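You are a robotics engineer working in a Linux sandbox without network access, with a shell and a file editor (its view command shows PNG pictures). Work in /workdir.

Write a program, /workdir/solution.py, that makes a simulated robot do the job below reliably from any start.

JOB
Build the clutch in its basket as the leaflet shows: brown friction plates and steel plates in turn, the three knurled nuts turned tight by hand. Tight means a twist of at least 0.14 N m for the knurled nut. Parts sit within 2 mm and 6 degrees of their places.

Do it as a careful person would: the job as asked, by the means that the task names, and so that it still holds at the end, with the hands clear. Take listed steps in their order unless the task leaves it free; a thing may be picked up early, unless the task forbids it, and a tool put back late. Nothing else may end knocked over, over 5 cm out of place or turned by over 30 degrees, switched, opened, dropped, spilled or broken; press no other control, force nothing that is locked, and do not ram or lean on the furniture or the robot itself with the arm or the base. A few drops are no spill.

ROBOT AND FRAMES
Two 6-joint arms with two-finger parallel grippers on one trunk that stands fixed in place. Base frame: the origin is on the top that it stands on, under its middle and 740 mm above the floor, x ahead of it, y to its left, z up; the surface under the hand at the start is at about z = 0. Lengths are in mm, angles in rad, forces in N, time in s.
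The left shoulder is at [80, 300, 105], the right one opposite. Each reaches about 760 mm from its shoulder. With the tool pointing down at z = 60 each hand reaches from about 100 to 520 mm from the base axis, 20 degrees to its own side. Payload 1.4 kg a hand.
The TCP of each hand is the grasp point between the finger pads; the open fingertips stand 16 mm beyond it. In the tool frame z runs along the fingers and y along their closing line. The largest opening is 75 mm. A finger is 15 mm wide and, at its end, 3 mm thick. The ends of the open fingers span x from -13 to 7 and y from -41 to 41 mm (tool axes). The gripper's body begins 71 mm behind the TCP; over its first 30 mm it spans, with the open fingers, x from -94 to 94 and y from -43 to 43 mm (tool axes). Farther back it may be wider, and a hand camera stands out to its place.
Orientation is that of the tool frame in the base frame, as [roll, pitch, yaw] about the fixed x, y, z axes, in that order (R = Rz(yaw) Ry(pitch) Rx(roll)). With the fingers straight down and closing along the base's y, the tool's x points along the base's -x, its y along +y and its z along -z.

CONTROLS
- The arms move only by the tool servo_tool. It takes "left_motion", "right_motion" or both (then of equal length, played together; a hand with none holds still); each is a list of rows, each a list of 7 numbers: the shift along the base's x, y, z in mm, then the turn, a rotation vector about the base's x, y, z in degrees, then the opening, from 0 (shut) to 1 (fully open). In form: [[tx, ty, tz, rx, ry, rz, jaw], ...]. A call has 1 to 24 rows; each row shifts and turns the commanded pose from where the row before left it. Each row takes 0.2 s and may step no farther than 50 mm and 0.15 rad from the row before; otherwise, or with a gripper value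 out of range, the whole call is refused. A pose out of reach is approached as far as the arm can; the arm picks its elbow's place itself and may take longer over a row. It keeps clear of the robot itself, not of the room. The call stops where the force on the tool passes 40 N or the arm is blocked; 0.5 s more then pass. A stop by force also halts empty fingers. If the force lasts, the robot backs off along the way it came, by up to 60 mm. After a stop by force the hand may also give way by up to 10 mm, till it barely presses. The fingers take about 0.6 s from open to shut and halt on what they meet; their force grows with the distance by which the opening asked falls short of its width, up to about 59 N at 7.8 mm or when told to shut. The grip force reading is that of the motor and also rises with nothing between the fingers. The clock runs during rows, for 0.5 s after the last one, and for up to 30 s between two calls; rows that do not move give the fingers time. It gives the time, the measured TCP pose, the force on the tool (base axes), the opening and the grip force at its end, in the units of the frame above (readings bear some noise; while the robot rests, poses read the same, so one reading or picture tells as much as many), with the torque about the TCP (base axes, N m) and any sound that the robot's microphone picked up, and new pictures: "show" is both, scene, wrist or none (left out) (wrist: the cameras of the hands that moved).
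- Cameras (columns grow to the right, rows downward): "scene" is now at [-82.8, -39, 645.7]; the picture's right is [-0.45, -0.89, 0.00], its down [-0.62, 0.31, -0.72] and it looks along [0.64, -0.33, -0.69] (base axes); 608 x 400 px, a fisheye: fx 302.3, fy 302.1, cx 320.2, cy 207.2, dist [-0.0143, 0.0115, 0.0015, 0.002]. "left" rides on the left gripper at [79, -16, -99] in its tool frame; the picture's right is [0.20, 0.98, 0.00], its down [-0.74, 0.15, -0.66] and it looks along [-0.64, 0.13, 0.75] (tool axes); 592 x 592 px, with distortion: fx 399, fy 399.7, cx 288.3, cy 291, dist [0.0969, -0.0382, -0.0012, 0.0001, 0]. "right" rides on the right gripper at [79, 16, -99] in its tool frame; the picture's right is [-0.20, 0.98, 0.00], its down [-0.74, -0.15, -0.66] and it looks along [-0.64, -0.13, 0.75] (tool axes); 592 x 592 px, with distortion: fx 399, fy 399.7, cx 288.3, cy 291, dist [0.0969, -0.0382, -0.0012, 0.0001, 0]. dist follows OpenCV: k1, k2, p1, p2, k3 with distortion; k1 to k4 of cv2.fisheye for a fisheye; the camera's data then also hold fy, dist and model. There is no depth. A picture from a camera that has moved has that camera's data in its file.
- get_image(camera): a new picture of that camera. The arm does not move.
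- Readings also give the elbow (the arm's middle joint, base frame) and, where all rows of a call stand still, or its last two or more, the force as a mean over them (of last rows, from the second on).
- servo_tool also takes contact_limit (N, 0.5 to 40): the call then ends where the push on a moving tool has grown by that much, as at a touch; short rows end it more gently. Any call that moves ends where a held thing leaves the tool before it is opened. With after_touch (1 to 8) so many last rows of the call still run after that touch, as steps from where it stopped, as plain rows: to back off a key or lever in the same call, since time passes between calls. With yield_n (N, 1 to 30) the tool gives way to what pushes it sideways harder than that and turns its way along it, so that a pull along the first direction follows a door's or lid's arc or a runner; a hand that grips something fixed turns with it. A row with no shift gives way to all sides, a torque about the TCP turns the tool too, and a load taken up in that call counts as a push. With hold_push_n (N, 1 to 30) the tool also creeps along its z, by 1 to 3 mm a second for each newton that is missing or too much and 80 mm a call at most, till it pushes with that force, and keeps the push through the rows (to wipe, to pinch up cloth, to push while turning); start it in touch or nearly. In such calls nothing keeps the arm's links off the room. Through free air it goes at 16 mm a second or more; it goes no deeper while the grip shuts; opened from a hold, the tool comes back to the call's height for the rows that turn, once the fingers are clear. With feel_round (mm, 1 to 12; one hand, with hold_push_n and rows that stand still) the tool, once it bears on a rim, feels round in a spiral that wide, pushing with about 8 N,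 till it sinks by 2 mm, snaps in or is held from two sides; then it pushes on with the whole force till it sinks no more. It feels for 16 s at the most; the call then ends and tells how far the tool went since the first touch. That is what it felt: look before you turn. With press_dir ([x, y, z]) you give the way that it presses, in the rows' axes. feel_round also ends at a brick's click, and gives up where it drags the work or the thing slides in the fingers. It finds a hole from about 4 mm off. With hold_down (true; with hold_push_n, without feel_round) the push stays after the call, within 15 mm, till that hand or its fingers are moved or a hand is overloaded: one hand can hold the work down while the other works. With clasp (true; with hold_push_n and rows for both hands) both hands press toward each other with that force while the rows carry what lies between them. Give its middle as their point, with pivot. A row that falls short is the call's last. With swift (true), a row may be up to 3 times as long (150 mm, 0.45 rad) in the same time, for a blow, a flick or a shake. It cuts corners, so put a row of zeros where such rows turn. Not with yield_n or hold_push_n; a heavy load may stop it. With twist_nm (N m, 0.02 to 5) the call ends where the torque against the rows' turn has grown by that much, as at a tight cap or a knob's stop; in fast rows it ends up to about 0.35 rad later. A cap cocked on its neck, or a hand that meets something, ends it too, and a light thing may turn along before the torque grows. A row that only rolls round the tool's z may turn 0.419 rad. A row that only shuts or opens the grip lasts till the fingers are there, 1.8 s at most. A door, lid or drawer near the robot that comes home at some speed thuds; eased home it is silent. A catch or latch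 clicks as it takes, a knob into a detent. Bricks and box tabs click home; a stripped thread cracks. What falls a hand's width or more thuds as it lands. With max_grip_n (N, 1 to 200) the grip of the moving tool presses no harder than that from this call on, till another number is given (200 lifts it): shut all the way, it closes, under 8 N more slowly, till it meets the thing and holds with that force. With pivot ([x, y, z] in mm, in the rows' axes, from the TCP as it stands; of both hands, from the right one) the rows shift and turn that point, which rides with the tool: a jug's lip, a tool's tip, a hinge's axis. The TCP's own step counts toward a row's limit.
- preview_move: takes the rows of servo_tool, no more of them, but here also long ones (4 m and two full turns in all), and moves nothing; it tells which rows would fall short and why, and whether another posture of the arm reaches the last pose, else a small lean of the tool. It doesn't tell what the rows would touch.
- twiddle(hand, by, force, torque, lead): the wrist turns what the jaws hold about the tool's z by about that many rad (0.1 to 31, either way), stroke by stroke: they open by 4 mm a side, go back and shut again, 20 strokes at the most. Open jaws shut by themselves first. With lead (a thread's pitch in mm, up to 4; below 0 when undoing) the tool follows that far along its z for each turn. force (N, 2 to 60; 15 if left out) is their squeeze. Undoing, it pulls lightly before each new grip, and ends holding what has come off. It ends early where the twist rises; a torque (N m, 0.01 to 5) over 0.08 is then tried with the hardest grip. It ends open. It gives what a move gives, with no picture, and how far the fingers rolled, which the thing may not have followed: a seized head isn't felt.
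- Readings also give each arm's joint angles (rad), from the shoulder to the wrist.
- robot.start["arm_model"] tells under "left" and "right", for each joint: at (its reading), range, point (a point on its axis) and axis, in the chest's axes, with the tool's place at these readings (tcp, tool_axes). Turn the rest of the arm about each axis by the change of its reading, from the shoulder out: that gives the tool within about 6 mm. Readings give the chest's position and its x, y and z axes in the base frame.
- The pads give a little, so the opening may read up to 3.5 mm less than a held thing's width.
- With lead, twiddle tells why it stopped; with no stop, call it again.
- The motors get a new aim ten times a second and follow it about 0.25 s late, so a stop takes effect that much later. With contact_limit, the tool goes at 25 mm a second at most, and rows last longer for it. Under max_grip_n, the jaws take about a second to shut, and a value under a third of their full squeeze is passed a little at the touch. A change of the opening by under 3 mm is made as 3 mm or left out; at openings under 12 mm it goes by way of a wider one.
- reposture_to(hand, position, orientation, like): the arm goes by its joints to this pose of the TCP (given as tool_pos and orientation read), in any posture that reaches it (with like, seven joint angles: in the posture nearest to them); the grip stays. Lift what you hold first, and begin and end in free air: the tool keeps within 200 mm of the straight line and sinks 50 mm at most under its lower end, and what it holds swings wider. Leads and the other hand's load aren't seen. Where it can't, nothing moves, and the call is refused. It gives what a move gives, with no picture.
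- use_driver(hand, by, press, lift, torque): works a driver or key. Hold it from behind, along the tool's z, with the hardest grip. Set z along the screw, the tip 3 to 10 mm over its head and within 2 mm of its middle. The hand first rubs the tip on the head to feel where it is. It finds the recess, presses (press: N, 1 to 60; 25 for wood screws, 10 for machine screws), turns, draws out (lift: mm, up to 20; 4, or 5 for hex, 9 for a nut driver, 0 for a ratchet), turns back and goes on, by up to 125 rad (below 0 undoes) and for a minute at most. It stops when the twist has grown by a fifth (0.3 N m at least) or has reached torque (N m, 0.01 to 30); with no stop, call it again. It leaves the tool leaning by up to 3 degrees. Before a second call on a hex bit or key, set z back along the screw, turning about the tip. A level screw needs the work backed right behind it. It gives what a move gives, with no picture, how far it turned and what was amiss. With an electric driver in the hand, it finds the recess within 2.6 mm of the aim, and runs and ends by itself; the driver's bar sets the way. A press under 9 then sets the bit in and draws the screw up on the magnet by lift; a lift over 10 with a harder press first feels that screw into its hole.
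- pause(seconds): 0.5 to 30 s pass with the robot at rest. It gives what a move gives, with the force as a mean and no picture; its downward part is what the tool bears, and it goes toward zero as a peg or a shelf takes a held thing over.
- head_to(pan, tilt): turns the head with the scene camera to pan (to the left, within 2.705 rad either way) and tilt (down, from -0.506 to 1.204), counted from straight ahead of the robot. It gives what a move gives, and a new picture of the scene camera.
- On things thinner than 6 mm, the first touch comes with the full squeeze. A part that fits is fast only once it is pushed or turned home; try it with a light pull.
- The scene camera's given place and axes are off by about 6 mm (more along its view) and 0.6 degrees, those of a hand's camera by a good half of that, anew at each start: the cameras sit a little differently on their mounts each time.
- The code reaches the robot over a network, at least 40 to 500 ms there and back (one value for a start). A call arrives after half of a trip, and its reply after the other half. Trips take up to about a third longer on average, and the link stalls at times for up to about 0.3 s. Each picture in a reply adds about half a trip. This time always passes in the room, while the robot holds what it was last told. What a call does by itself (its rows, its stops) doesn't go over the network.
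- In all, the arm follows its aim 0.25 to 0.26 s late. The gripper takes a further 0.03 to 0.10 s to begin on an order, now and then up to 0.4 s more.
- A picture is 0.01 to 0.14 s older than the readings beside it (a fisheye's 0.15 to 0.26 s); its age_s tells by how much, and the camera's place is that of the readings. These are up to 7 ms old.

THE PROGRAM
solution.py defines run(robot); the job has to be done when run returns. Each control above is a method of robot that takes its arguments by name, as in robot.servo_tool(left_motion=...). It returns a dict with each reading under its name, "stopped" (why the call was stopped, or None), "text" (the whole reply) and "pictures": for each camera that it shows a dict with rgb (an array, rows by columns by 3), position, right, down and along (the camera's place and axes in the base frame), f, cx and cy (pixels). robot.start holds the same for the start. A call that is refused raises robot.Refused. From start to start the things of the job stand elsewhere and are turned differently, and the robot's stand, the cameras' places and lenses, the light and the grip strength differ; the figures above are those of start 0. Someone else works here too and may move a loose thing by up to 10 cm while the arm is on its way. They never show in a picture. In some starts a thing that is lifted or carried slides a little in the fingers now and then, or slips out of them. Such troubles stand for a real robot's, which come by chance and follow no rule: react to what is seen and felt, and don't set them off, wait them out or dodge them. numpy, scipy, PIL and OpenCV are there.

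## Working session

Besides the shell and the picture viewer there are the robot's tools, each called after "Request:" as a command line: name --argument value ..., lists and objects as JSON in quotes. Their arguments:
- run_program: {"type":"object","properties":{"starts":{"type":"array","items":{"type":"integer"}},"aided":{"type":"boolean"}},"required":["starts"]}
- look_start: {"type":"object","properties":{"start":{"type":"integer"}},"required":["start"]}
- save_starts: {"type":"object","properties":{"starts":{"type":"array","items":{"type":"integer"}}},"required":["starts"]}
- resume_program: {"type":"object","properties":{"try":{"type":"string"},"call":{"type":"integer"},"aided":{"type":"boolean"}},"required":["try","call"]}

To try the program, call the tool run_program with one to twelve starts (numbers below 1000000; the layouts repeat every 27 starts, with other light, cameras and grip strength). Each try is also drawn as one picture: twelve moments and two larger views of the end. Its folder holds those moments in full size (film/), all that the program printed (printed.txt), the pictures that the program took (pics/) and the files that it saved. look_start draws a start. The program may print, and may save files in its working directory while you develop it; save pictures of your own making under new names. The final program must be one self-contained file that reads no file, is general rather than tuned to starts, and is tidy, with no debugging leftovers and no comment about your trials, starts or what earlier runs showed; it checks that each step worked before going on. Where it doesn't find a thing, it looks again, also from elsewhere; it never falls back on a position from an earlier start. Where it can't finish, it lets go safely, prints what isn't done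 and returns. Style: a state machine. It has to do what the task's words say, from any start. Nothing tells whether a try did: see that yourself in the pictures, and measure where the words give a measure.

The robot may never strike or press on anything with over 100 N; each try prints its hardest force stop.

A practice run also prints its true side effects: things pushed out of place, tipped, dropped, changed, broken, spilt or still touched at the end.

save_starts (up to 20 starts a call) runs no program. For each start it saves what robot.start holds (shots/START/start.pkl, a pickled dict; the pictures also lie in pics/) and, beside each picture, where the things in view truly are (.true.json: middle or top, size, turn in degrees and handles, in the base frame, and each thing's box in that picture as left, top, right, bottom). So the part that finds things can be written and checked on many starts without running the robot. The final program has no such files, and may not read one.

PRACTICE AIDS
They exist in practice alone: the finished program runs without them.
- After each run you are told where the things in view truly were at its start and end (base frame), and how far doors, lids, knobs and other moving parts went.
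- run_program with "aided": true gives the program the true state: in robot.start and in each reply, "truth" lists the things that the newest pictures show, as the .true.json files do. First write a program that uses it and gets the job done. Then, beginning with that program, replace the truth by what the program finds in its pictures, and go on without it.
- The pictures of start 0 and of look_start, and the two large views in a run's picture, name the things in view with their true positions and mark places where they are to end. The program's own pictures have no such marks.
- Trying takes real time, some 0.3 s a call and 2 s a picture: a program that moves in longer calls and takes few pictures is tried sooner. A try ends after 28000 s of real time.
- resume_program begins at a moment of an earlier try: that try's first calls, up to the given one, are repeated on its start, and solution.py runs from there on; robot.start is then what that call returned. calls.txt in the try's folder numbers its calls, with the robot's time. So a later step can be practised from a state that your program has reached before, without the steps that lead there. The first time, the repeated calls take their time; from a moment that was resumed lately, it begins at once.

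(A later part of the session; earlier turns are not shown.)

```bash
cd /workdir && cat src/e_plan.py
```

```text
# ---------------------------------------------------------------- room to move

FINGER = finger_shape(0)
BODY = box((-94, 10), (-45, 45), (-71, -180))
FLIP = pose(rx(pi))
SPANS = np.linspace(0, 1, 10)[:, None]
HOVER = 45.0
SIGHT = 440.0                   # how far a hand's camera makes out the parts


def camera_body(sign):
    axes = np.array([[-0.2 * sign, 0.98, 0], [-0.74, -0.15 * sign, -0.66], [-0.64, -0.13 * sign, 0.75]])
    return np.vstack([box((-20, 20), (-18, 22), (0, -24)) @ axes + [79, 16 * sign, -99], box((8, 12), (-20, 20), (-90, -150))])


HAND_CORNERS = {sign: [BODY, camera_body(sign)] for sign in (1, -1)}
HAND_FACES = {sign: [faces(c) for c in corners] for sign, corners in HAND_CORNERS.items()}


def outside(hulls, P):
    """How far each point lies outside the nearest of some convex hulls."""
    return np.min([(planes[:, :3] @ P.T + planes[:, 3:]).max(0) for planes in hulls], axis=0)


def finger_room(P, narrow, wide):
    """How far each point (tool frame) is from the fingers as they go from one opening to another."""
    y = np.abs(P[:, 1]) - narrow / 2
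    y = np.where(y < 1.4, y, np.maximum(y - (wide - narrow) / 2, 1.4))
    return outside(FINGER.blocks[:3], np.c_[P[:, 0], y, P[:, 2]])


def meets_itself(arm, q):
    """Whether the arm is at the end of a joint's range, or its hand too near its own foot or upper arm."""
    joints, T = arm.chain(q)
    if np.any(q < LOWEST - 0.01) or np.any(q > HIGHEST + 0.01) or (joints[3] - arm.foot) @ rz(arm.sign * q[0])[:, 0] < 75:
        return True
    if norm((T[:3, 3] - arm.foot)[:2]) > 250:
        return False
    foot, upper_arm = (apply(inv(T), P) for P in (arm.foot - SPANS * 105 * UP, joints[0] + SPANS * (joints[1] - joints[0])))
    body, camera = ([planes] for planes in HAND_FACES[arm.sign])
    gaps = (outside(body, np.vstack([foot, upper_arm])).min() - 65, outside(camera, foot).min() - 46,
            outside(camera, upper_arm).min() - 30, finger_room(foot, 60, 60).min() - 60)
    return min(gaps) < 0


class Space:
    """Points on all that an arm must keep clear of; they lie close together round the place of work."""

    def __init__(self, solids, work=None):
        clouds = []
        for shape, T in solids:
            centre, radius = shape.size()
            step, pad = (15, 7) if radius > 170 else (7, 1.5)
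            P = apply(T, shape.skin(step))
            if work is not None and radius <= 170 and norm(apply(T, centre) - work) < radius + 70:
                fine = apply(T, shape.skin(2))
                fine = fine[(norm(fine - work, axis=1) < 70) & (fine[:, 2] > work[2] - 20)]
                clouds.append(np.c_[fine, np.zeros(len(fine))])
                P = P[norm(P - work, axis=1) > 66]
            clouds.append(np.c_[P, np.full(len(P), pad)])
        cloud = np.vstack(clouds)
        self.points, self.pads = cloud[cloud[:, 2] > 0.5, :3], cloud[cloud[:, 2] > 0.5, 3]
        self.tree = cKDTree(self.points)
        self.tall = cKDTree(self.points[self.points[:, 2] > 60])

    def near(self, T, centre, radius):
        found = self.tree.query_ball_point(apply(T, centre), radius)
        return apply(inv(T), self.points[found]), self.pads[found]

    def room(self, arm, q, narrow, wide):
        return -50.0 if meets_itself(arm, q) else self.clearance(arm, q, narrow, wide)

    def clearance(self, arm, q, narrow, wide, load=None):
        """How near the arm comes to anything at the readings q, with its fingers between two openings."""
        T, joints = arm.tool(q), arm.joints(q)
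        links = [a + SPANS * (b - a) for a, b in zip(joints, joints[1:])]
        rooms = [apply(T, np.vstack(HAND_CORNERS[arm.sign]))[:, 2].min() - 1,
                 apply(T, box((-5, 7), (-wide / 2 - 2.8, wide / 2 + 2.8), (16,)))[:, 2].min() + 2.5,
                 self.tall.query(np.vstack(links), distance_upper_bound=120)[0].min() - 50]
        P, pads = self.near(T, [-20, 0, -20], 105)
        if len(P):
            rooms.append((finger_room(P, narrow, wide) - pads).min())
        P, pads = self.near(T, [0, 0, -120], 150)
        if len(P):
            rooms.append((outside(HAND_FACES[arm.sign], P) - pads).min() - 3)
        if load is not None:
            kind, held = load
            P, pads = self.near(T @ held, [0, 0, 0], kind.radius + 50)
            rooms.append((T @ held)[2, 3] - kind.half - kind.radius * sin(radians(tilt(T @ held))))
            rooms.append(norm((T @ held)[:3, 3] - arm.base()) - kind.radius - 55)
            if len(P):
                reach = kind.radius + (6.5 if kind is FRICTION else 0)
                rooms.append((np.maximum(norm(P[:, :2], axis=1) - reach, np.abs(P[:, 2]) - kind.half) - pads).min())
        return min(rooms)

    def clear(self, arm, q, p):
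        """Whether the hand's camera has a free line of sight to p."""
        eye = (arm.tool(q) @ arm.mount)[:3, 3]
        line = eye + np.outer(np.linspace(0, 1 - 70 / norm(p - eye), 25), p - eye)
        return self.tree.query(line)[0].min() > 14

    def route(self, arm, goal, load=None):
        """Joint readings that lead from where the arm is to the goal, clear of everything."""
        def room(q):
            return self.clearance(arm, q, *sorted((arm.width, arm.width if load else arm.jaw)), load)

        def free(a, b):
            """Near its ends a route may be as cramped as they are."""
            for q in arm.between(a, b, 20):
                need = min([margin] + [spare - 1.5 + 0.12 * apart(q, end) for end, spare in ends])
                if room(q) < need or (meets_itself(arm, q) and min(apart(q, start), apart(q, goal)) > 50):
                    return False
            return True

        start = arm.q
        ends = [(start, room(start)), (goal, room(goal))]
        ways = [[]] + [[raised(arm, start, h), raised(arm, goal, h)] for h in (30, 60, 100, 150)]
        ways += [[raised(arm, start, h), folded(start[0]), folded(goal[0]), raised(arm, goal, k)]
                 for h, k in product((60, 0), repeat=2)]
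        for margin in (22, 9):
            for way in ways:
                if all(free(a, b) for a, b in zip([start] + way, way + [goal])):
                    return way + [goal]
            way = explore(start, goal, free)
            if way:
                return way
        raise Trouble('the %s arm finds no free way' % arm.hand)


def apart(a, b):
    """About how many millimetres lie between two postures."""
    return norm((a - b) * [400, 400, 300, 200, 200, 80], axis=-1)


def explore(start, goal, free):
    """Grows trees of free moves from both ends till they meet; gives the postures after the start, or None."""
    rng, trees = np.random.default_rng(1), ([[start]], [[goal]])
    for k in range(700):
        turn = rng.uniform(min(start[0], goal[0]) - 0.5, max(start[0], goal[0]) + 0.5)
        aim = folded(turn) + rng.normal(size=6) * [0, 0.45, 0.45, 0.25, 0.15, 0.9] + rng.uniform() * np.array([0, 0.7, -0.4, -0.3, 0, 0])
        tree, other = trees[k % 2], trees[1 - k % 2]
        way = min(tree, key=lambda w: apart(w[-1], aim))
        q = way[-1] + (aim - way[-1]) * min(1, rng.uniform(40, 200) / apart(aim, way[-1]))
        if not free(way[-1], q):
            continue
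        tree.append(way + [q])
        back = min(other, key=lambda w: apart(w[-1], q))
        if free(q, back[-1]):
            way, short = (tree[-1] + back[::-1])[::-1 if k % 2 else 1], []
            while len(way) > 1:
                way = way[next((n for n in range(len(way) - 1, 1, -1) if free(way[0], way[n])), 1):]
                short.append(way[0])
            return short
    return None


def folded(turn):
    """Joint readings with the hand drawn in, high over the table."""
    return np.array([turn, -0.55, 1.85, 1.42, pi / 2, 0.0])


def raised(arm, q, height):
    """Joint readings with the tool that much higher: straight up, or else by leaning the shoulder back."""
    straight = arm.solve(lifted(arm.tool(q), height))
    if straight is not None:
        return straight
    lever = max(norm(arm.tool(q)[:2, 3] - arm.base()[:2]) - 20, 150)
    return q - np.array([0, height / lever, 0, 0, 0, 0])


def viewpoints(arm, p, distance, rolls=(0, 45, -45, 90, -90)):
    """Joint readings at which the hand's camera sees p from that far, in front of the fingers; the best first."""
    sight = arm.mount[:3, :3] @ unit([0, -0.33, 1])
    found = []
    for pitch, roll in product((-36, -24, -12, 0, 12, 24, 36), rolls):
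        R = arm.facing(p, pitch, roll)[:3, :3]
        q = arm.solve(pose(R, p - R @ (arm.mount[:3, 3] + distance * sight)), 0.08)
        if q is not None:
            found.append((abs(pitch + 10) + abs(roll) / 5, q))
    return [q for _, q in sorted(found, key=lambda f: f[0])]


def covered(arm, q, P):
    """Which points the hand's camera would see well at the readings q."""
    X = apply(inv(arm.tool(q) @ arm.mount), P)
    u, v = (X[:, :2] / np.maximum(X[:, 2:], 1)).T
    beside_fingers = (np.abs(u) < 0.6) & (v > -0.6) & (v < -0.12)
    return (norm(X, axis=1) < SIGHT - 60) & (beside_fingers | ((np.abs(u) < 0.24) & (np.abs(v) < 0.25)))


def outlooks(arm, space, cells, variant):
    """Joint readings that have stretches of the given cells in view; each variant views them in another way."""
    distance, rolls = ((290, (0, 45, -45, 90, -90)), (240, (50, -50, 0, -100)), (260, (-60, 100, 20)))[variant % 3]
    cells = cells[norm((cells - arm.base())[:, :2], axis=1) < 760]
    found = []
    for p in cells[np.unique(cells[:, :2] // 70, axis=0, return_index=True)[1]]:
        for roll in rolls:
            free = (q for q in viewpoints(arm, p, distance, [roll]) if space.room(arm, q, OPEN, OPEN) > 25)
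            q = next(free, None)
            if q is not None and space.clear(arm, q, p):
                found.append(q)
                break
    return found


# ---------------------------------------------------------------- grips

@dataclass(eq=False)
class Grip:
    held: np.ndarray            # the part's pose in the tool frame
    width: float                # the opening on the part
    loose: float                # the opening that just frees it
    cost: float = 0.0

    @property
    def slant(self):
        """Degrees between the tool and the part's axis."""
        return 180 - tilt(self.held)

    @property
    def squeeze(self):
        return OPEN if self.loose < self.width else 0.0


def grips(kind):
    """The ways to hold a kind of part: round its waist, or a ring from inside or by its wall."""
    if kind.waist:
        turns = range(0, kind.fold, 10) if kind.fold else [0]
        spots = [(a, 0, 2 * kind.waist[0], 2 * kind.waist[0] + 9, 0) for a in turns]
    elif kind is FRICTION:
        spots = [(a, 0, 69, 61, 0) for a in range(0, 60, 10)] + [(0, y, 19, 28, 3) for y in (-48, 48)]
    else:
        spots = [(0, y, 16, 25, 0) for y in (-43, 43)]
    widest = 50 if kind in PLATES else 90 if kind.either_way else 175
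    slants = [s for a in [0, 8, 15, 22, 30, 36, 41, 45, 49, 53, 60, 75, 90, 105, 120, 135, 150, 165] if a <= widest
              for s in {a, -a}]
    found = []
    for slant, (rank, bite), (turn, y, width, loose, cost) in product(slants, enumerate(kind.bites), spots):
        R = ry(-radians(slant)) @ DOWN
        pad = np.array([0.5 + np.clip(4.2 * sin(radians(slant)), -3, 3), 0, 12.3])
        below = -((np.array([[-5, 0, 16], [7, 0, 16]]) - pad) @ R.T)[:, 2].min()
        height = kind.half - bite + below
        if abs(slant) > 55:
            height, pad = kind.waist[1] + 2 * rank, pad - [0, 0, 1]
        tool = pose(rz(radians(turn))) @ pose(R, np.array([0, y, height]) - R @ pad)
        found.append(Grip(inv(tool), width, loose, cost + 1.5 * rank))
    return found


GRIPS = {kind: grips(kind) for kind in PLATES + SMALL}


def likenesses(kind, T, toward):
    """The poses in which a part looks as it does at T. A round one's begin with the x axis level, or toward a bearing."""
    found = []
    for S in [T, T @ FLIP] if kind.either_way else [T]:
        if kind.either_way and S[2, 2] < -0.5:
            continue
        if not kind.fold:
            level = np.cross(UP, S[:3, 2]) if 8 < tilt(S) < 172 else np.cross(UP, toward)
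            local = S[:3, :3].T @ level
            S = S @ pose(rz(np.arctan2(local[1], local[0]) - pi / 2))
        found += [S @ pose(rz(radians(a))) for a in range(0, 360, kind.fold or 15)]
    return found


@dataclass
class Goal:
    """Where a part is to be let go."""
    T: np.ndarray
    entry: float = 0.0          # how much higher it first meets something
    hover: float = HOVER        # how much higher it is clear of everything
    fall: float = 0.0           # how much higher it may be let go
    cost: float = 0.0
    seat: bool = False          # its place in the clutch, not a spot on the table


@dataclass
class Plan:
    cost: float
    arm: Arm
    grip: Grip
    take: np.ndarray            # the part's pose as it is taken
    goal: Goal
    put: np.ndarray             # the part's pose as it is let go


def posture_cost(arm, q):
    near_limit = np.maximum(0.2 - np.minimum(q - LOWEST, HIGHEST - q), 0)
    return 0.5 * q[5] ** 2 + 2 * (q[4] - pi / 2) ** 2 + 40 * (near_limit ** 2).sum()


def cramped(room):
    return np.inf if room < 0.3 else 0.6 * max(4 - room, 0) ** 2


def screwing(arm, nut, held, step=0.1):
    """Joint readings, step rad apart, that screw a held nut down from its pose as far as the arm can turn it."""
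    path, back = [], inv(held)
    for a in np.arange(0, 4.3, step):
        q = arm.solve(nut @ pose(rz(-a), (0, 0, -PITCH * a / (2 * pi))) @ back, 0.05)
        if q is None or (path and abs(q[5] - path[-1][5]) > 1):
            break
        path.append(q)
    return path


def widest_stroke(arm, nut):
    """The grip on a nut and the turn to begin with that let the arm turn it farthest at a time."""
    options = product([g for g in GRIPS[NUT] if g.slant < 16 and not g.cost], [pose(rz(a)) for a in np.arange(0, 2 * pi, 0.15)])
    grip, turn = max(options, key=lambda o: len(screwing(arm, nut @ o[1], o[0].held, 0.15)) - o[0].slant / 4)
    return lifted(grip.held, 1.5), turn


def best_put(arm, kind, grip, goal, space):
    """The cost and the pose of the best way to let a gripped part go at a goal."""
    options = []
    for T in likenesses(kind, goal.T, goal.T[:3, 3] - arm.base()):
        tool = T @ inv(grip.held)
        q = arm.solve(tool) if tool[2, 2] < -0.45 else None
        if q is not None and (not goal.seat or arm.solve(lifted(tool, goal.hover), 0.02) is not None):
            short = max(12 - len(screwing(arm, T, grip.held, 0.25)), 0) if goal.seat and kind is NUT else 0
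            options.append((posture_cost(arm, q) + 0.3 * short ** 2, T))
    best = np.inf, None
    for cost, T in sorted(options, key=lambda o: o[0])[:10]:
        for fall in np.arange(0, goal.fall + 0.1, 1.5):
            q = arm.solve(lifted(T @ inv(grip.held), fall))
            if cost + 0.5 * fall >= best[0] or q is None:
                break
            room = space.room(arm, q, *sorted((grip.width, grip.loose))) + (1.5 if goal.fall else 0)
            if cost + 0.5 * fall + cramped(room) < best[0]:
                best = cost + 0.5 * fall + cramped(room), lifted(T, fall)
    return best


def make_plan(arm, part, goals, solids, bound=np.inf):
    """The cheapest way for an arm to bring a part to one of the goals, if one is cheaper than bound."""
    kind, here = part.kind, Space(solids, part.p)
    poses = likenesses(kind, part.T, part.p - arm.base())
    own = kind.shape.skin(2)
    options = []
    for grip in GRIPS[kind]:
        least = grip.cost + min(goal.cost + slant_cost(kind, grip, goal) for goal in goals)
        for T in poses if least < bound else []:
            tool = T @ inv(grip.held)
            q = arm.solve(tool, 0.02) if tool[2, 2] < -0.5 and abs(tool[2, 1]) < 0.5 else None
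            if q is not None and all(norm(gap(tool, bad) / [4, 4, 2, .2, .2, .2]) > 1 for bad in part.barred):
                cost = posture_cost(arm, q) + 5 * (1 + tool[2, 2]) + 12 * tool[2, 1] ** 2
                options.append((least + cost, grip.cost + cost, grip, T, q))
    best, puts, spaces = None, {}, {}
    for least, cost, grip, T, q in sorted(options, key=lambda o: o[0]):
        if least >= bound:
            break
        if puts.get(grip, (0,))[0] + cost >= bound:
            continue
        if kind in PLATES and finger_room(apply(grip.held, own), grip.loose, grip.loose).min() < 1.5:
            puts[grip] = np.inf, None, None
            continue
        openings = sorted((grip.width, grip.loose))
        cost += cramped(here.room(arm, q, *openings))
        if cost >= bound or min(here.room(arm, raised(arm, q, h), *openings) for h in (12, 28, HOVER)) < 0.3:
            continue
        if grip not in puts:
            puts[grip] = np.inf, None, None
            for k, goal in enumerate(goals):
                extra = goal.cost + slant_cost(kind, grip, goal)
                if extra < min(puts[grip][0], bound):
                    if k not in spaces:
                        spaces[k] = Space(solids, goal.T[:3, 3])
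                    put_cost, put = best_put(arm, kind, grip, goal, spaces[k])
                    if put_cost + extra < puts[grip][0]:
                        puts[grip] = put_cost + extra, goal, put
        if cost + puts[grip][0] < bound:
            bound = cost + puts[grip][0]
            best = Plan(bound, arm, grip, T, *puts[grip][1:])
    return best


def slant_cost(kind, grip, goal):
    """Parts go into the clutch best with the tool along their axis; a nut has to be turned that way."""
    if not goal.seat:
        return grip.slant / 40 if tilt(goal.T) < 45 else 0
    if grip.slant > (16 if kind is NUT else 42):
        return np.inf
    return grip.slant / (1 if kind is NUT else 10 if kind in (FRICTION, STEEL) else 4)


def renew(plan, part, solids):
    """Fits a plan to where its part has been seen since; tells whether the plan still holds."""
    arm, grip = plan.arm, plan.grip
    take = min(likenesses(part.kind, part.T, part.p - arm.base()), key=lambda T: norm(gap(plan.take, T)[3:]))
    if not part.kind.fold:
        take = pose(swing(plan.take[:3, 2], take[:3, 2]) @ plan.take[:3, :3], part.p)
    q, d = arm.solve(take @ inv(grip.held), 0.0), gap(plan.take, take)
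    if q is None or norm(d[:3]) > 14 or norm(d[3:]) > radians(12):
        return False
    plan.take, space = take, Space(solids, part.p)
    return min(space.room(arm, raised(arm, q, h), *sorted((grip.width, grip.loose))) for h in (0, 12, 28)) > 0
```

```bash
cd /workdir && cat src/f_find.py
```

```text
# ---------------------------------------------------------------- finding things

RING = Shape(3).circle(51, 0)
AXES = [rz(radians(a)) @ ry(radians(t)) for t, step in ((25, 60), (48, 36), (70, 30), (90, 24), (115, 36))
        for a in range(0, 360, step)]


def on_bench(P, margin=0):
    return np.all((P[..., :2] > BENCH[0] + margin) & (P[..., :2] < BENCH[1] - margin), axis=-1)


def plan_grid(low, high, step, z):
    X, Y = np.meshgrid(np.arange(low[0], high[0], step), np.arange(low[1], high[1], step))
    return np.dstack([X, Y, 0 * X + z])


def tints(view, table_points=None):
    """Redness, blueness and brightness of each pixel as logarithms, counted from those of the table."""
    if 'tints' not in view.cache:
        g = np.log(cv2.GaussianBlur(view.rgb.astype(np.float32), (0, 0), 0.7 if view.fisheye else 1.2) + 6)
        tint = np.dstack([g[..., 0] - g[..., 1], g[..., 2] - g[..., 1], g[..., 1]])
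        if table_points is None:
            table_points = view.ground(pixel_grid(view, 10), 0)
            table_points = table_points[on_bench(table_points)]
            table_points = table_points[view.shows(table_points)]
        values = sample(tint, view.project(table_points)) if len(table_points) else tint[::8, ::8].reshape(-1, 3)
        values = values[(values[:, 2] > 3.9) & (np.abs(values[:, :2]).max(1) < 0.45)]
        table = [-0.1, -0.05, 4.8]
        if len(values) > 30:
            greenness = -values[:, 0] - values[:, 1]
            greenest = values[(greenness > np.percentile(greenness, 50)) & (values[:, 0] < np.percentile(values[:, 0], 60))]
            table = np.median(greenest if len(greenest) else values, 0)
        view.cache['tints'] = tint - np.float32(table)
    return view.cache['tints']


def coloured(tint, colour):
    red, blue, bright = np.moveaxis(tint, -1, 0)
    if colour == 'red':
        return (red > 0.45) & (red + 2 * blue > 0.35)
    if colour == 'yellow':
        return (blue < -0.38) & (red < -0.8 * blue - 0.12) & (red > 0.02)
    if colour == 'brown':
        return (red > 0.33) & (red > -0.9 * blue) & (red + 2 * blue < 0.35)
    if colour == 'cream':
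        return (red > 0.07) & (red < 0.33) & (blue < -0.03) & (blue > -0.45) & (bright > 0.15)
    if colour == 'blue':
        return (blue > 0.25) & (red < -0.2)
    if colour == 'table':
        return (np.abs(red + blue) < 0.13) & (np.abs(red) < 0.11) & (np.abs(bright) < 0.7)
    metal = (red + blue > 0.09) & (blue > -0.04) & (red > 0.02) & (red < 0.3) & (blue < 0.35)
    return metal | (bright < -1.25) if colour == 'metal' else metal & (bright < 0.25)


def find_fixture(view):
    """The fixture's pose in the base frame, from a picture of the scene camera."""
    step, half = 6, 70
    grid = plan_grid((-400, -950), (1050, 950), step, 10)
    uv = view.project(grid)
    ahead = plan_grid((80, -400), (500, 400), 10, 0).reshape(-1, 3)
    tint = sample(tints(view, ahead[view.framed(view.project(ahead))]), uv)
    picture = np.float32(np.dstack([coloured(tint, 'cream'), coloured(tint, 'blue')]) & view.framed(uv)[..., None])
    guesses = []
    for yaw in radians(np.arange(0, 360, 5)):
        P = plan_grid([-half * step] * 2, [half * step + 1] * 2, step, 0) @ rz(yaw)
        x, y = P[..., 0], np.abs(P[..., 1])
        rack = np.maximum(np.abs(x - 135) - 22, np.abs(y - 240) - 150)
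        stand = np.min([norm(P[..., :2] - at, axis=-1) for at in STANDS], axis=0)
        cream = 1.0 * ((rack < 0) | (stand < 24)) - 0.8 * (((rack > 5) & (rack < 30)) | ((stand > 30) & (stand < 42)))
        square = np.maximum(np.abs(x), y)
        blue = 3.0 * (square < 70) - 1.5 * ((square > 80) & (square < 110))
        _, score, _, (i, j) = cv2.minMaxLoc(cv2.matchTemplate(picture, np.float32(np.dstack([cream, blue])), cv2.TM_CCORR))
        guesses.append((score, pose(rz(yaw), grid[j + half, i + half] * [1, 1, 0])))
    fits = [view.fit(Fixture(), T, spread(15, 6, 0.7, 4), sigmas=(5, 4, 3, 2, 1.5, 1, 0.7))
            for _, T in sorted(guesses, key=lambda g: -g[0])[:2]]
    return max(fits, key=lambda f: f.score)


def find_leaflet(view):
    guesses = [pose(None, (222, y, 0)) for y in range(-120, 141, 12)]
    fits = [view.fit(LEAFLET, T, spread(15, 1, 0.5, 3), sigmas=(4, 2, 1)) for T in guesses]

    def contrast(fit):
        """Paper inside the outline, something darker outside."""
        heights = np.linspace(0.1, 0.9, 9)
        sides = [np.c_[134 * heights, 0 * heights + y, 265 * heights] for y in (-204, 204, -219, 219)]
        bright = [sample(tints(view), view.project(apply(fit.T, P)))[:, 2] for P in sides]
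        return np.clip(np.r_[bright[0] - bright[2], bright[1] - bright[3]], -0.3, 0.3).mean()

    return max(fits, key=lambda f: f.score + 2 * contrast(f))


def agreement(view, shape, T, but=None):
    """How well the picture's edges run along the shape's."""
    P, D = view.edges(shape, T, but)
    if len(P) < 8:
        return 0.0
    uv, n = view.trace(apply(T, P), D @ T[:3, :3].T)
    return (sample(view.grain(), uv) * np.c_[n[:, 0] ** 2 - n[:, 1] ** 2, 2 * n[:, 0] * n[:, 1]]).sum(1).mean()


def share(view, colour, P, but=None):
    """The share of the points P, as far as they show, that have a colour."""
    P = P[view.shows(P, but)]
    return coloured(sample(tints(view), view.project(P)), colour).mean() if len(P) else 0.0


def hoop(T, radius):
    a = np.linspace(0, 2 * pi, 61)[1:]
    return apply(T, np.c_[radius * cos(a), radius * sin(a), 0 * a])


def pixel_grid(view, step):
    return plan_grid((step / 2, step / 2), view.rgb.shape[1::-1], step, 0)[..., :2].reshape(-1, 2)


def ring_places(view, z):
    """Where circles of a plate's size show at about the height z."""
    step = 2.0
    corners = view.ground(pixel_grid(view, 24), z)
    corners = corners[on_bench(corners) & (norm(corners - view.eye, axis=1) < SIGHT)]
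    if len(corners) < 4:
        return []
    grid = plan_grid(corners.min(0) - 50, corners.max(0) + 50, step, z)
    uv = view.project(grid)
    flat = sample(cv2.GaussianBlur(view.soft, (0, 0), 1.2), uv)
    gx, gy = cv2.Sobel(flat, -1, 1, 0) / 8, cv2.Sobel(flat, -1, 0, 1) / 8
    xx, yy, xy = (gx * gx).sum(2), (gy * gy).sum(2), (gx * gy).sum(2)
    m = np.sqrt(xx + yy) + 1e-6
    weight = np.float32(view.framed(uv)) / ((m + 6) * m)
    X, Y = np.meshgrid(*[np.arange(-58, 59, step)] * 2)
    r = np.hypot(X, Y) + 1e-6
    band = np.exp(-0.5 * ((r - 51) / 1.6) ** 2)
    kernels = np.float32([X * X - Y * Y, 2 * X * Y] / r ** 2 * band / band.sum())
    match = sum(cv2.filter2D(image * weight, -1, kernel, borderType=cv2.BORDER_CONSTANT)
                for image, kernel in zip((xx - yy, 2 * xy), kernels))
    brown = np.float32(coloured(sample(tints(view), uv), 'brown') & view.framed(uv))
    lining = np.float32(np.abs(r - 44.7) < 5.5)
    match += 0.5 * cv2.filter2D(brown, -1, (lining - 0.5 * (r < 58) * (1 - lining)) / lining.sum(), borderType=cv2.BORDER_CONSTANT)
    peaks = (match == cv2.dilate(match, np.ones((13, 13)))) & (match > 0.1)
    return list(grid[peaks][np.argsort(-match[peaks])][:10])


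def fringe(view, kind, T):
    """Points just outside a part's outline."""
    skin = apply(T, kind.shape.skin(2))
    hull = view.project(skin)
    hull = hull[ConvexHull(hull).vertices]
    along = np.r_[0, np.cumsum(norm(np.roll(hull, -1, 0) - hull, axis=1))]
    uv = np.c_[[np.interp(np.linspace(0, along[-1], 60), along, np.r_[c, c[0]]) for c in hull.T]].T
    uv += unit(uv - uv.mean(0)) * (2.5 + view.scale(T[:3, 3]))
    return view.eye + view.rays(uv) * norm(T[:3, 3] - view.eye)


def rating(view, kind, fit, but=None):
    """The fit with its score cut down where the picture lacks the part's colour."""
    if fit.count < (80 if kind in PLATES else 30):
        return Fit(fit.T)
    if kind in PLATES:
        if abs(unit(view.eye - fit.T[:3, 3]) @ fit.T[:3, 2]) < 0.25:
            return Fit(fit.T)
        face = hoop(lifted(fit.T, -4 if kind is PRESSURE else kind.half), 45)
        brown = share(view, 'brown', face, but)
        colour = brown / 0.4 if kind is FRICTION else 1.3 - 2 * brown - 1.5 * share(view, 'table', face, but)
    else:
        skin = apply(fit.T, kind.shape.skin(2) * [0.85, 0.85, 0.9])
        colour = share(view, kind.colour, skin, but) / 0.5
        if kind.colour in ('red', 'yellow'):
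            colour = min(colour / 1.5, 1) - share(view, kind.colour, fringe(view, kind, fit.T), but)
    return Fit(fit.T, fit.score * np.clip(colour, 0, 1), fit.count, fit.info)


def plate_at(view, p, but=None):
    """The plate whose rim shows near the point p: its kind and its fit."""
    leans = [np.eye(3)] + [rot(rz(a) @ [0.2, 0, 0]) for a in np.arange(4) * pi / 2]
    rims = []
    for R in leans:
        rims.append(view.fit(RING, pose(R, p), spread(6, 8, 8, 1), sigmas=(5, 3, 2, 1), but=but))
        if rims[0].score > 0.6 or rims[0].count < 25:
            break
    rim = max(rims, key=lambda f: f.score)
    if rim.score < 0.3 or rim.count < 25:
        return None, Fit(rim.T)
    if share(view, 'brown', hoop(rim.T, 45), but) > 0.25:
        kinds = [FRICTION]
    else:
        kinds = [PRESSURE, STEEL] if share(view, 'metal', hoop(rim.T, 30), but) > 0.6 else [STEEL, PRESSURE]
    found = []
    for kind in kinds:
        middle = pose(None, (0, 0, 4 if kind is PRESSURE else -kind.half))
        levels = [rim.T, pose(None, rim.T[:3, 3])] + ([rim.T @ pose(None, (0, 0, 6))] if kind is PRESSURE else [])
        turns = np.arange(0, kind.fold, 6 if kind is PRESSURE else 4)
        poses = sorted((T @ middle @ pose(rz(radians(a))) for T in levels for a in turns),
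                       key=lambda T: -agreement(view, kind.shape, T, but))
        found += [(kind, rating(view, kind, view.fit(kind.shape, T, spread(5, 8, 6, 5), but=but), but)) for T in poses[:2]]
        if found[-1][1].score > 0.55:
            break
    return max(found, key=lambda f: f[1].score)


def blobs(view, colour):
    """Patches of a colour, of about a small part's size, that no known thing accounts for: middle pixel and mask."""
    mask = coloured(tints(view), colour)
    v, u = np.nonzero(mask[::2, ::2])
    if not len(u):
        return []
    ground = view.ground(2 * np.c_[u, v], 2)
    free = on_bench(ground, 25) & (norm(ground - view.eye, axis=1) < SIGHT)
    plain = colour in ('grey', 'metal')
    dark = tints(view)[2 * v, 2 * u, 2] < -0.7
    for owner, shape, T in view.solids:
        # A small part may lie on the fixture or on a plate; there only a clear colour tells it from them.
        bears = isinstance(owner, Fixture) or (isinstance(owner, Part) and owner.kind in PLATES)
        if not bears or (plain and shape not in (STAND, RACK)):
            test = free & ~dark if shape in (FRICTION.shape, STEEL.shape) else free
            free[np.flatnonzero(test)[view.behind(shape, T, ground[test], 2.0)]] = False
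    keep = np.zeros(mask[::2, ::2].shape, np.uint8)
    keep[v[free], u[free]] = 1
    mask = np.uint8(mask) & np.kron(keep, np.ones((2, 2), np.uint8))[:mask.shape[0], :mask.shape[1]]
    mask = cv2.morphologyEx(cv2.morphologyEx(mask, cv2.MORPH_CLOSE, np.ones((3, 3))), cv2.MORPH_OPEN, np.ones((5, 5)))
    count, labels, stats, middles = cv2.connectedComponentsWithStats(mask)
    found = []
    for k in range(1, count):
        area = stats[k, cv2.CC_STAT_AREA] / view.scale(view.ground(middles[k], 10)) ** 2
        if (110 if plain else 70) < area < 1500 and view.framed(middles[k], 12):
            found.append((middles[k], labels == k))
    return found


def silhouette(view, kind, T):
    image = np.zeros(view.rgb.shape[:2], np.uint8)
    outline = cv2.convexHull(np.float32(view.project(apply(T, kind.shape.skin(2)))))
    return cv2.fillConvexPoly(image, np.int32(16 * outline), 1, shift=4) > 0


def resting(kind, R, level):
    """The height of the middle of a part that lies on a level with the turn R."""
    return level - (kind.shape.skin(2) @ R[2]).min()


def seal_contrast(view, T):
    """How much darker than its races the bearing's seal shows."""
    face = T @ pose(None, (0, 0, 5 * np.sign(apply(inv(T), view.eye)[2])))
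    outer, seal, inner = (np.median(sample(tints(view), view.project(hoop(face, r)))[:, 2]) for r in (11.8, 9, 6.1))
    return min(outer, inner) - seal


def small_part_at(view, kinds, pixel, mask, levels):
    """The small part that a patch shows: its kind and its fit. levels lists for each kind what it could stand on."""
    def guess(kind, R, level):
        return pose(R, view.ground(pixel, resting(kind, R, level)))

    def rated(kind, fit):
        fit = rating(view, kind, fit)
        fit.score *= min(1.0, 0.35 + (silhouette(view, kind, fit.T) & mask).sum() / mask.sum() / 1.3)
        if kind is BEARING:
            fit.score *= np.clip(seal_contrast(view, fit.T) / 0.35, 0, 1)
        return kind, fit

    reach = int(9 * view.scale(view.ground(pixel, 10))) + 2
    found = [rated(kind, view.search(kind.shape, [guess(kind, R, level)], spread(5, 0.15, 0.7, 1), reach, level=True))
             for kind in kinds for level in levels[kind] for R in ([np.eye(3)] if kind.either_way else [np.eye(3), rx(pi)])]
    best = max(found, key=lambda f: f[1].score)
    if best[1].score < 0.56:
        for kind in kinds:
            turns = [R for R in AXES if R[2, 2] > -0.1 or not kind.either_way]
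            slid = [view.slide(kind.shape, guess(kind, R, levels[kind][0]), reach, level=True) for R in turns]
            for fit in sorted(slid, key=lambda f: -f.score)[:5]:
                kind, fit = rated(kind, view.fit(kind.shape, fit.T, spread(5, 2, 15, 15), sigmas=(4, 3, 2.5, 1.5, 1, 0.7)))
                if fit.score - 0.03 > best[1].score:
                    best = kind, fit
    return best
```

```bash
cd /workdir && cat src/g_world.py
```

```text
# ---------------------------------------------------------------- what is known of the bench

CELLS = plan_grid(BENCH[0] + 10, BENCH[1], 20, 4).reshape(-1, 3)
PALM = Shape().block(BODY)
FOUND = 0.42                    # the score at which a part's model counts as fitting


def lies_on(a, b):
    """Whether part a would be moved if part b were lifted."""
    if a is b or norm((a.p - b.p)[:2]) > a.kind.radius + b.kind.radius + 25:
        return False
    A, B = (apply(part.T, part.kind.shape.skin(2)) for part in (a, b))
    over, under = (P[cKDTree(Q[:, :2]).query(P[:, :2], distance_upper_bound=2.5)[0] < 9] for P, Q in ((A, B), (B, A)))
    if not len(over):
        return False
    if a.kind in SMALL and b.kind in PLATES and tilt(a.T) > 12:
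        return over[:, 2].max() > under[:, 2].min()
    if b.kind in SMALL and a.kind in PLATES and tilt(b.T) > 12:
        return under[:, 2].max() <= over[:, 2].min()
    return over[:, 2].mean() > under[:, 2].mean()


def refit(view, part, cov):
    """Fits a part near its known pose; a fit from farther off counts only if it is clearly better."""
    best = Fit(part.T)
    for sigmas in ((1.5, 1, 0.7), (3, 2, 1.5, 1, 0.7), (6, 4, 2.5, 1.5, 1, 0.7)):
        fit = rating(view, part.kind, view.fit(part.kind.shape, part.T, cov, sigmas=sigmas, but=part), part)
        if fit.score > best.score + 0.015:
            best = fit
    return best


def sits(T, seat, proud=1.7):
    return norm((T - seat)[:2, 3]) < 2 and -1.7 < T[2, 3] - seat[2, 3] < proud and tilt(T) < 4.5


class World:
    """The arms, the fixture and the parts, as the pictures have shown them."""

    def __init__(self, robot):
        self.robot = robot
        self.right, self.left = self.arms = Arm(robot, 'right'), Arm(robot, 'left')
        self.fixture, self.furniture, self.parts = Fixture(), [], []
        self.ghosts = []                        # parts that have turned out to be none
        self.load = self.held = None            # the part in the hand, and its pose in the tool frame
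        self.seen = np.zeros(len(CELLS), bool)

    def loose(self, kind=None):
        return [p for p in self.parts if not p.built and p is not self.load and kind in (None, p.kind)]

    def solids(self, arm, but=None):
        """All that an arm has to keep clear of."""
        columns = [(ARM_COLUMN, pose(None, other.base() * [1, 1, 0])) for other in self.arms if other is not arm]
        parts = [(p.kind.shape, p.T) for p in self.parts if p is not but and p is not self.load]
        return self.fixture.members + self.furniture + columns + parts

    def floor(self, but=None):
        """Points on all that lies or stands on the table."""
        solids = self.solids(None, but)
        return np.vstack([apply(T, shape.skin(4 if shape.size()[1] < 170 else 15)) for shape, T in solids])

    def likely(self, rounds):
        """The cells worth searching: first those round the fixture, later all."""
        x, y = np.abs(CELLS[:, :2] - (50, 0)).T
        near = ((x < 260) & (y < 520)) | (rounds > 1)
        taken = np.abs(CELLS[:, :2]).max(1) < 66
        for shape, T in self.furniture + [(ARM_COLUMN, pose(None, arm.base() * [1, 1, 0])) for arm in self.arms]:
            if shape is not ARM_PLATE:
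                taken |= shape.hides(apply(inv(T), 1e4 * UP), apply(inv(T), CELLS), 5)
        return near & ~taken

    def spots(self, arm, part, R, cost=0.0):
        """Bare places within easy reach of the right arm, where an arm could put a part down with the turn R."""
        kind, floor = part.kind, self.floor(part)
        places = [(*cell[:2], resting(kind, R, 0)) for cell in CELLS[self.seen & on_bench(CELLS, 80)]]
        spare = cKDTree(floor[:, :2]).query(np.reshape(places, (-1, 3))[:, :2])[0] - kind.radius - 6 * (kind is FRICTION)
        for at in STANDS if kind in PLATES else []:
            gaps = [norm(p.p[:2] - at) - p.kind.radius for p in self.parts if p is not part]
            places, spare = places + [(*at, 12 + kind.half)], np.r_[spare, min(gaps + [999]) - kind.radius]
        places = np.reshape(places, (-1, 3))
        own, right = (norm((places - a.base())[:, :2], axis=1) for a in (arm, self.right))
        costs = ((right - 320) / 70) ** 2 + (np.maximum(own - 400, 0) / 60) ** 2 + norm(places - part.p, axis=1) / 150
        costs += np.maximum(45 - spare, 0) / 8 + np.where(spare < (8 if kind in PLATES else 18), np.inf, 0)
        goals = []
        while len(goals) < 3 and len(costs) and costs.min() < np.inf:
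            best = costs.argmin()
            goals.append(Goal(pose(R, places[best]), cost=cost + costs[best]))
            costs[norm(places - places[best], axis=1) < 70] = np.inf
        return goals

    # -- the scene camera

    def find_bench(self):
        """Finds the fixture and the leaflet, turning the head where the first picture doesn't show them."""
        picture = self.robot.start['pictures']['scene']
        for pan in (-0.4, 0.1, -0.8, None):
            view = View(picture)
            fit = find_fixture(view)
            if fit.score > 0.36 and fit.count > 500:
                break
            if pan is None:
                raise Trouble('the basket is not to be seen')
            picture = self.robot.head_to(pan=pan, tilt=0.9)['pictures']['scene']
        view.T = inv(fit.T) @ view.T
        stand = inv(pose(swing(fit.T[:3, 2], UP) @ fit.T[:3, :3], fit.T[:3, 3] * [1, 1, 0]))
        self.furniture = [(WALL, pose()), (BINS, pose()), (POLE, stand), (LEAFLET, find_leaflet(view).T)]
        for arm in self.arms:
            arm.stand = stand
            self.furniture.append((ARM_PLATE, stand @ pose(None, arm.foot * [1, 1, 0])))

    # -- the hands' cameras

    def find_mount(self, arm, picture):
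        """Finds where the camera sits on the hand from where its picture shows the fingers."""
        view = View(picture)
        fit = view.search(finger_shape(arm.width), [arm.reading], spread(7, 7, 0.35, 0.35), 30)
        arm.mount = inv(fit.T if fit.score > 0.4 else arm.reading) @ view.T
        return fit.score > 0.4

    def stage(self, view, arm):
        """Gives a hand's picture its camera's true pose and the solids that stand in it."""
        tool = arm.tool()
        if self.load:
            self.load.T = tool @ self.held
        view.T = tool @ arm.mount
        view.solids = [(arm, finger_shape(arm.width), tool), (arm, PALM, tool)]
        view.solids += [(self.fixture, shape, T) for shape, T in self.fixture.members]
        view.solids += [(part, part.kind.shape, part.T) for part in self.parts]
        view.solids += [(self, shape, T) for shape, T in self.furniture]
        view.solids += [(self, ARM_FOOT if a is arm else ARM_COLUMN, pose(None, a.base() * [1, 1, 0])) for a in self.arms]

    def fixture_in(self, view, arm, cov):
        """Fits the fixture to a hand's picture, searching as widely as the arm's errors call for."""
        own = self.fixture
        if not arm.calibrated:
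            draws = np.random.default_rng(0).multivariate_normal(np.zeros(6), cov, 16)
            slid = sorted((view.slide(own, nudge(pose(), d), 90, own) for d in draws), key=lambda f: -f.score)
            fits = [view.fit(own, f.T, cov, pose(), (6, 4, 4, 2.5, 1.5, 1, 0.7), own) for f in slid[:4]]
            return max(fits, key=lambda f: f.score)
        middle = view.ground(view.centre * [1, 0.7], 20)
        A = np.c_[np.eye(3), np.cross(np.eye(3), middle).T]
        doubt = np.sqrt(np.trace(A @ cov @ A.T)) * view.scale(middle)
        fit = view.fit(own, pose(), cov, but=own)
        if fit.count and fit.score < 0.45:
            wider = view.fit(own, view.slide(own, pose(), int(3 * doubt) + 3, own).T, cov, pose(), but=own)
            fit = max(fit, wider, key=lambda f: f.score)
        return fit

    def follow_basket(self, view):
        """Notes how the basket has turned on its base, with all that is built into it."""
        own = self.fixture
        fit = view.fit(BASKET, own.basket, spread(0.5, 0.3, 0.2, 2), but=own)
        if fit.score > 0.4 and fit.count > 250:
            turn = pose(rz(gap(own.basket, fit.T)[5]))
            own.basket = turn @ own.basket
            for part in self.parts:
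                part.T = turn @ part.T if part.built else part.T

    def look(self, arm):
        """Takes a picture with a hand's camera, and corrects the arm's errors by the fixture in it."""
        view = View(arm.play([], 0, show='wrist')['pictures'][arm.hand])
        for again in (True, False):
            self.stage(view, arm)
            J, cov, before = arm.sensitivity(), arm.cov, arm.tool()
            fit = self.fixture_in(view, arm, J @ cov @ J.T)
            if fit.score < 0.36 or fit.count < (100 if arm.calibrated else 500):
                return view
            arm.learn(J, fit)
            arm.calibrated = True
            if not again or norm(gap(before, arm.tool())[:3]) < 4:
                break
            arm.cov = cov
        self.stage(view, arm)
        if view.scale(HUB_TOP * UP) > 1.5:
            self.follow_basket(view)
            self.stage(view, arm)
        return view

    def revisit(self, view, part):
        """Fits a known part anew, and forgets it if it is plainly not there."""
        kind, scale = part.kind, view.scale(part.p)
        shown = view.shows(apply(part.T, kind.shape.skin(4)), part).mean()
        if shown < 0.4 or scale < view.focal[0] / SIGHT:
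            return
        level = tilt(part.T) % 176 < 4
        cov = spread(3, 0.1, 0.5, 3) if level and kind in SMALL else spread(3, 0.7, 2, 3) if level else spread(3, 2, 4, 4)
        fit = refit(view, part, cov)
        if fit.score < FOUND + 0.1:
            wider = rating(view, kind, view.search(kind.shape, [part.T], cov, int(7 * scale), part, True), part)
            fit = max(fit, wider, key=lambda f: f.score)
        closer = scale * shown > 1.25 * part.sure
        if fit.score > FOUND + (0.08 if closer and shown > 0.7 else 0):
            if scale * shown > 0.75 * part.sure:
                part.T, part.sure, part.score = fit.T, scale * shown, fit.score
            part.view = view.given
        elif shown > 0.7 and (scale * shown > 0.6 * part.sure or fit.score < 0.15):
            self.parts.remove(part)
        view.solids = [s for s in view.solids if s[0] is not part] + [(part, kind.shape, part.T)] * (part in self.parts)

    def levels(self, view, kind, pixel, floor):
        """The heights that a small part could stand on where a pixel shows it."""
        for x, y, z in POCKETS.get(kind, ()):
            if norm(np.cross((x, y, z + kind.half) - view.eye, view.rays(pixel))) < 5:
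                return [z]
        found = []
        for level in np.arange(0.0, 100, 2):
            below = floor[np.abs(floor[:, :2] - view.ground(pixel, level + kind.half)[:2]).max(1) < 5, 2]
            top = below.max() if len(below) else 0.0
            if (abs(top - level) <= 1 or level == 0) and all(abs(min(top, level + 1) - z) > 1.5 for z in found):
                found.append(top if level else 0.0)
        return sorted(found)[:4]

    def discover(self, view):
        """Adds the parts that a picture shows and that are not known yet."""
        def add(kind, fit):
            if fit.score < FOUND + 0.07 * (kind in (BEARING, PIN, RETAINER) and tilt(fit.T) % 170 > 10):
                return
            p, skin = fit.T[:3, 3], apply(fit.T, kind.shape.skin(4))
            shown = view.shows(skin).mean()
            rivals = self.parts + [ghost for ghost in self.ghosts if ghost.kind is kind]
            twin = any((part.kind in SMALL) == (kind in SMALL) and norm(part.p - p) < 11 for part in rivals)
            if shown > 0.35 and not twin and skin[:, 2].min() > -4 and (kind in SMALL or skin[:, 2].min() < 20):
                self.parts.append(Part(kind, fit.T, view.scale(p) * shown, view.given, fit.score))
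                view.solids.append((self.parts[-1], kind.shape, fit.T))

        def wanted(kind):
            return sum(p.built for p in self.parts if p.kind is kind) < kind.count

        for p in ring_places(view, 14) if any(map(wanted, PLATES)) else []:
            known = any(part.kind in PLATES and norm((part.p - p)[:2]) < 25 for part in self.parts)
            if not known and norm(p[:2]) > 60 and view.shows(hoop(pose(None, p), 45)).mean() > 0.33:
                add(*plate_at(view, p))
        floor = self.floor()
        for colour, kinds in (('red', [SPRING]), ('yellow', [NUT]), ('metal', [BEARING, PIN, RETAINER])):
            kinds = list(filter(wanted, kinds))
            for pixel, mask in blobs(view, colour) if kinds else []:
                near = floor[norm(np.cross(floor - view.eye, view.rays(pixel)), axis=1) < 25]
                add(*small_part_at(view, kinds, pixel, mask, {kind: self.levels(view, kind, pixel, near) for kind in kinds}))

    def weed(self):
        """Where more parts of a kind seem to lie about than there are, drops those that fit poorly."""
        for kind in PLATES + SMALL:
            loose = sorted(self.loose(kind), key=lambda p: -p.score)
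            accounted = sum(p.kind is kind for p in self.parts) - len(loose)
            for part in loose[max(kind.count - accounted, 0):]:
                if part.score < FOUND + 0.12:
                    self.parts.remove(part)

    def perceive(self, arm):
        """Looks, and brings what is known of the loose parts up to date."""
        view = self.look(arm)
        for part in sorted(self.loose(), key=lambda p: -p.p[2]):
            self.revisit(view, part)
        self.discover(view)
        self.weed()
        near = norm(CELLS - view.eye, axis=1) < SIGHT - 50
        near[near] = view.framed(view.project(CELLS[near]), 25)
        view.solids = [s for s in view.solids if s[1] not in (STAND, RACK, FRICTION.shape, STEEL.shape)]
        self.seen[near] |= view.shows(CELLS[near])
        return view

    def forget(self, part, radius):
        """Gives a part up, and with it what was known of the bench round it."""
        self.parts = [p for p in self.parts if p is not part]
        self.seen[norm((CELLS - part.p)[:, :2], axis=1) < radius] = False

    def weigh(self, view, arm):
        """Finds how the part lies in the fingers; tells whether it is there."""
        part, tool = self.load, arm.tool()
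        frame = np.kron(np.eye(2), tool[:3, :3])
        sizes = [2, 1.2, 2, 3, 5, 3] if part.kind in PLATES else [2, 0.5, 2, 2, 6, 2]
        cov = frame @ np.diag(np.r_[sizes[:3], radians(sizes[3:])] ** 2) @ frame.T
        fit = refit(view, part, cov)
        if fit.score < 0.55:
            pad = pose(None, (0, 0, 12))
            guesses = [tool @ pad @ pose(ry(radians(a))) @ inv(pad) @ self.held for a in (0, -8, 8, -17, 17, -28, 28, -42, 42)]
            wider = rating(view, part.kind, view.search(part.kind.shape, guesses, cov, 28, but=part), part)
            fit = wider if wider.score > fit.score + 0.04 else fit
        if fit.score > 0.33:
            part.T, self.held = fit.T, inv(tool) @ fit.T
        return fit.score > 0.33

    def seated(self, view, part, seat):
        """Fits a part that has been let go over its seat."""
        part.T, cov = seat, spread(1.5, 2, 2, 3)
        fit = refit(view, part, cov)
        for height in (-3, 3, 7, 12, 18) if fit.score < 0.55 or not sits(fit.T, seat) else ():
            other = rating(view, part.kind, view.fit(part.kind.shape, lifted(seat, height), cov, but=part), part)
            fit = other if other.score > fit.score + 0.04 else fit
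        return fit
```

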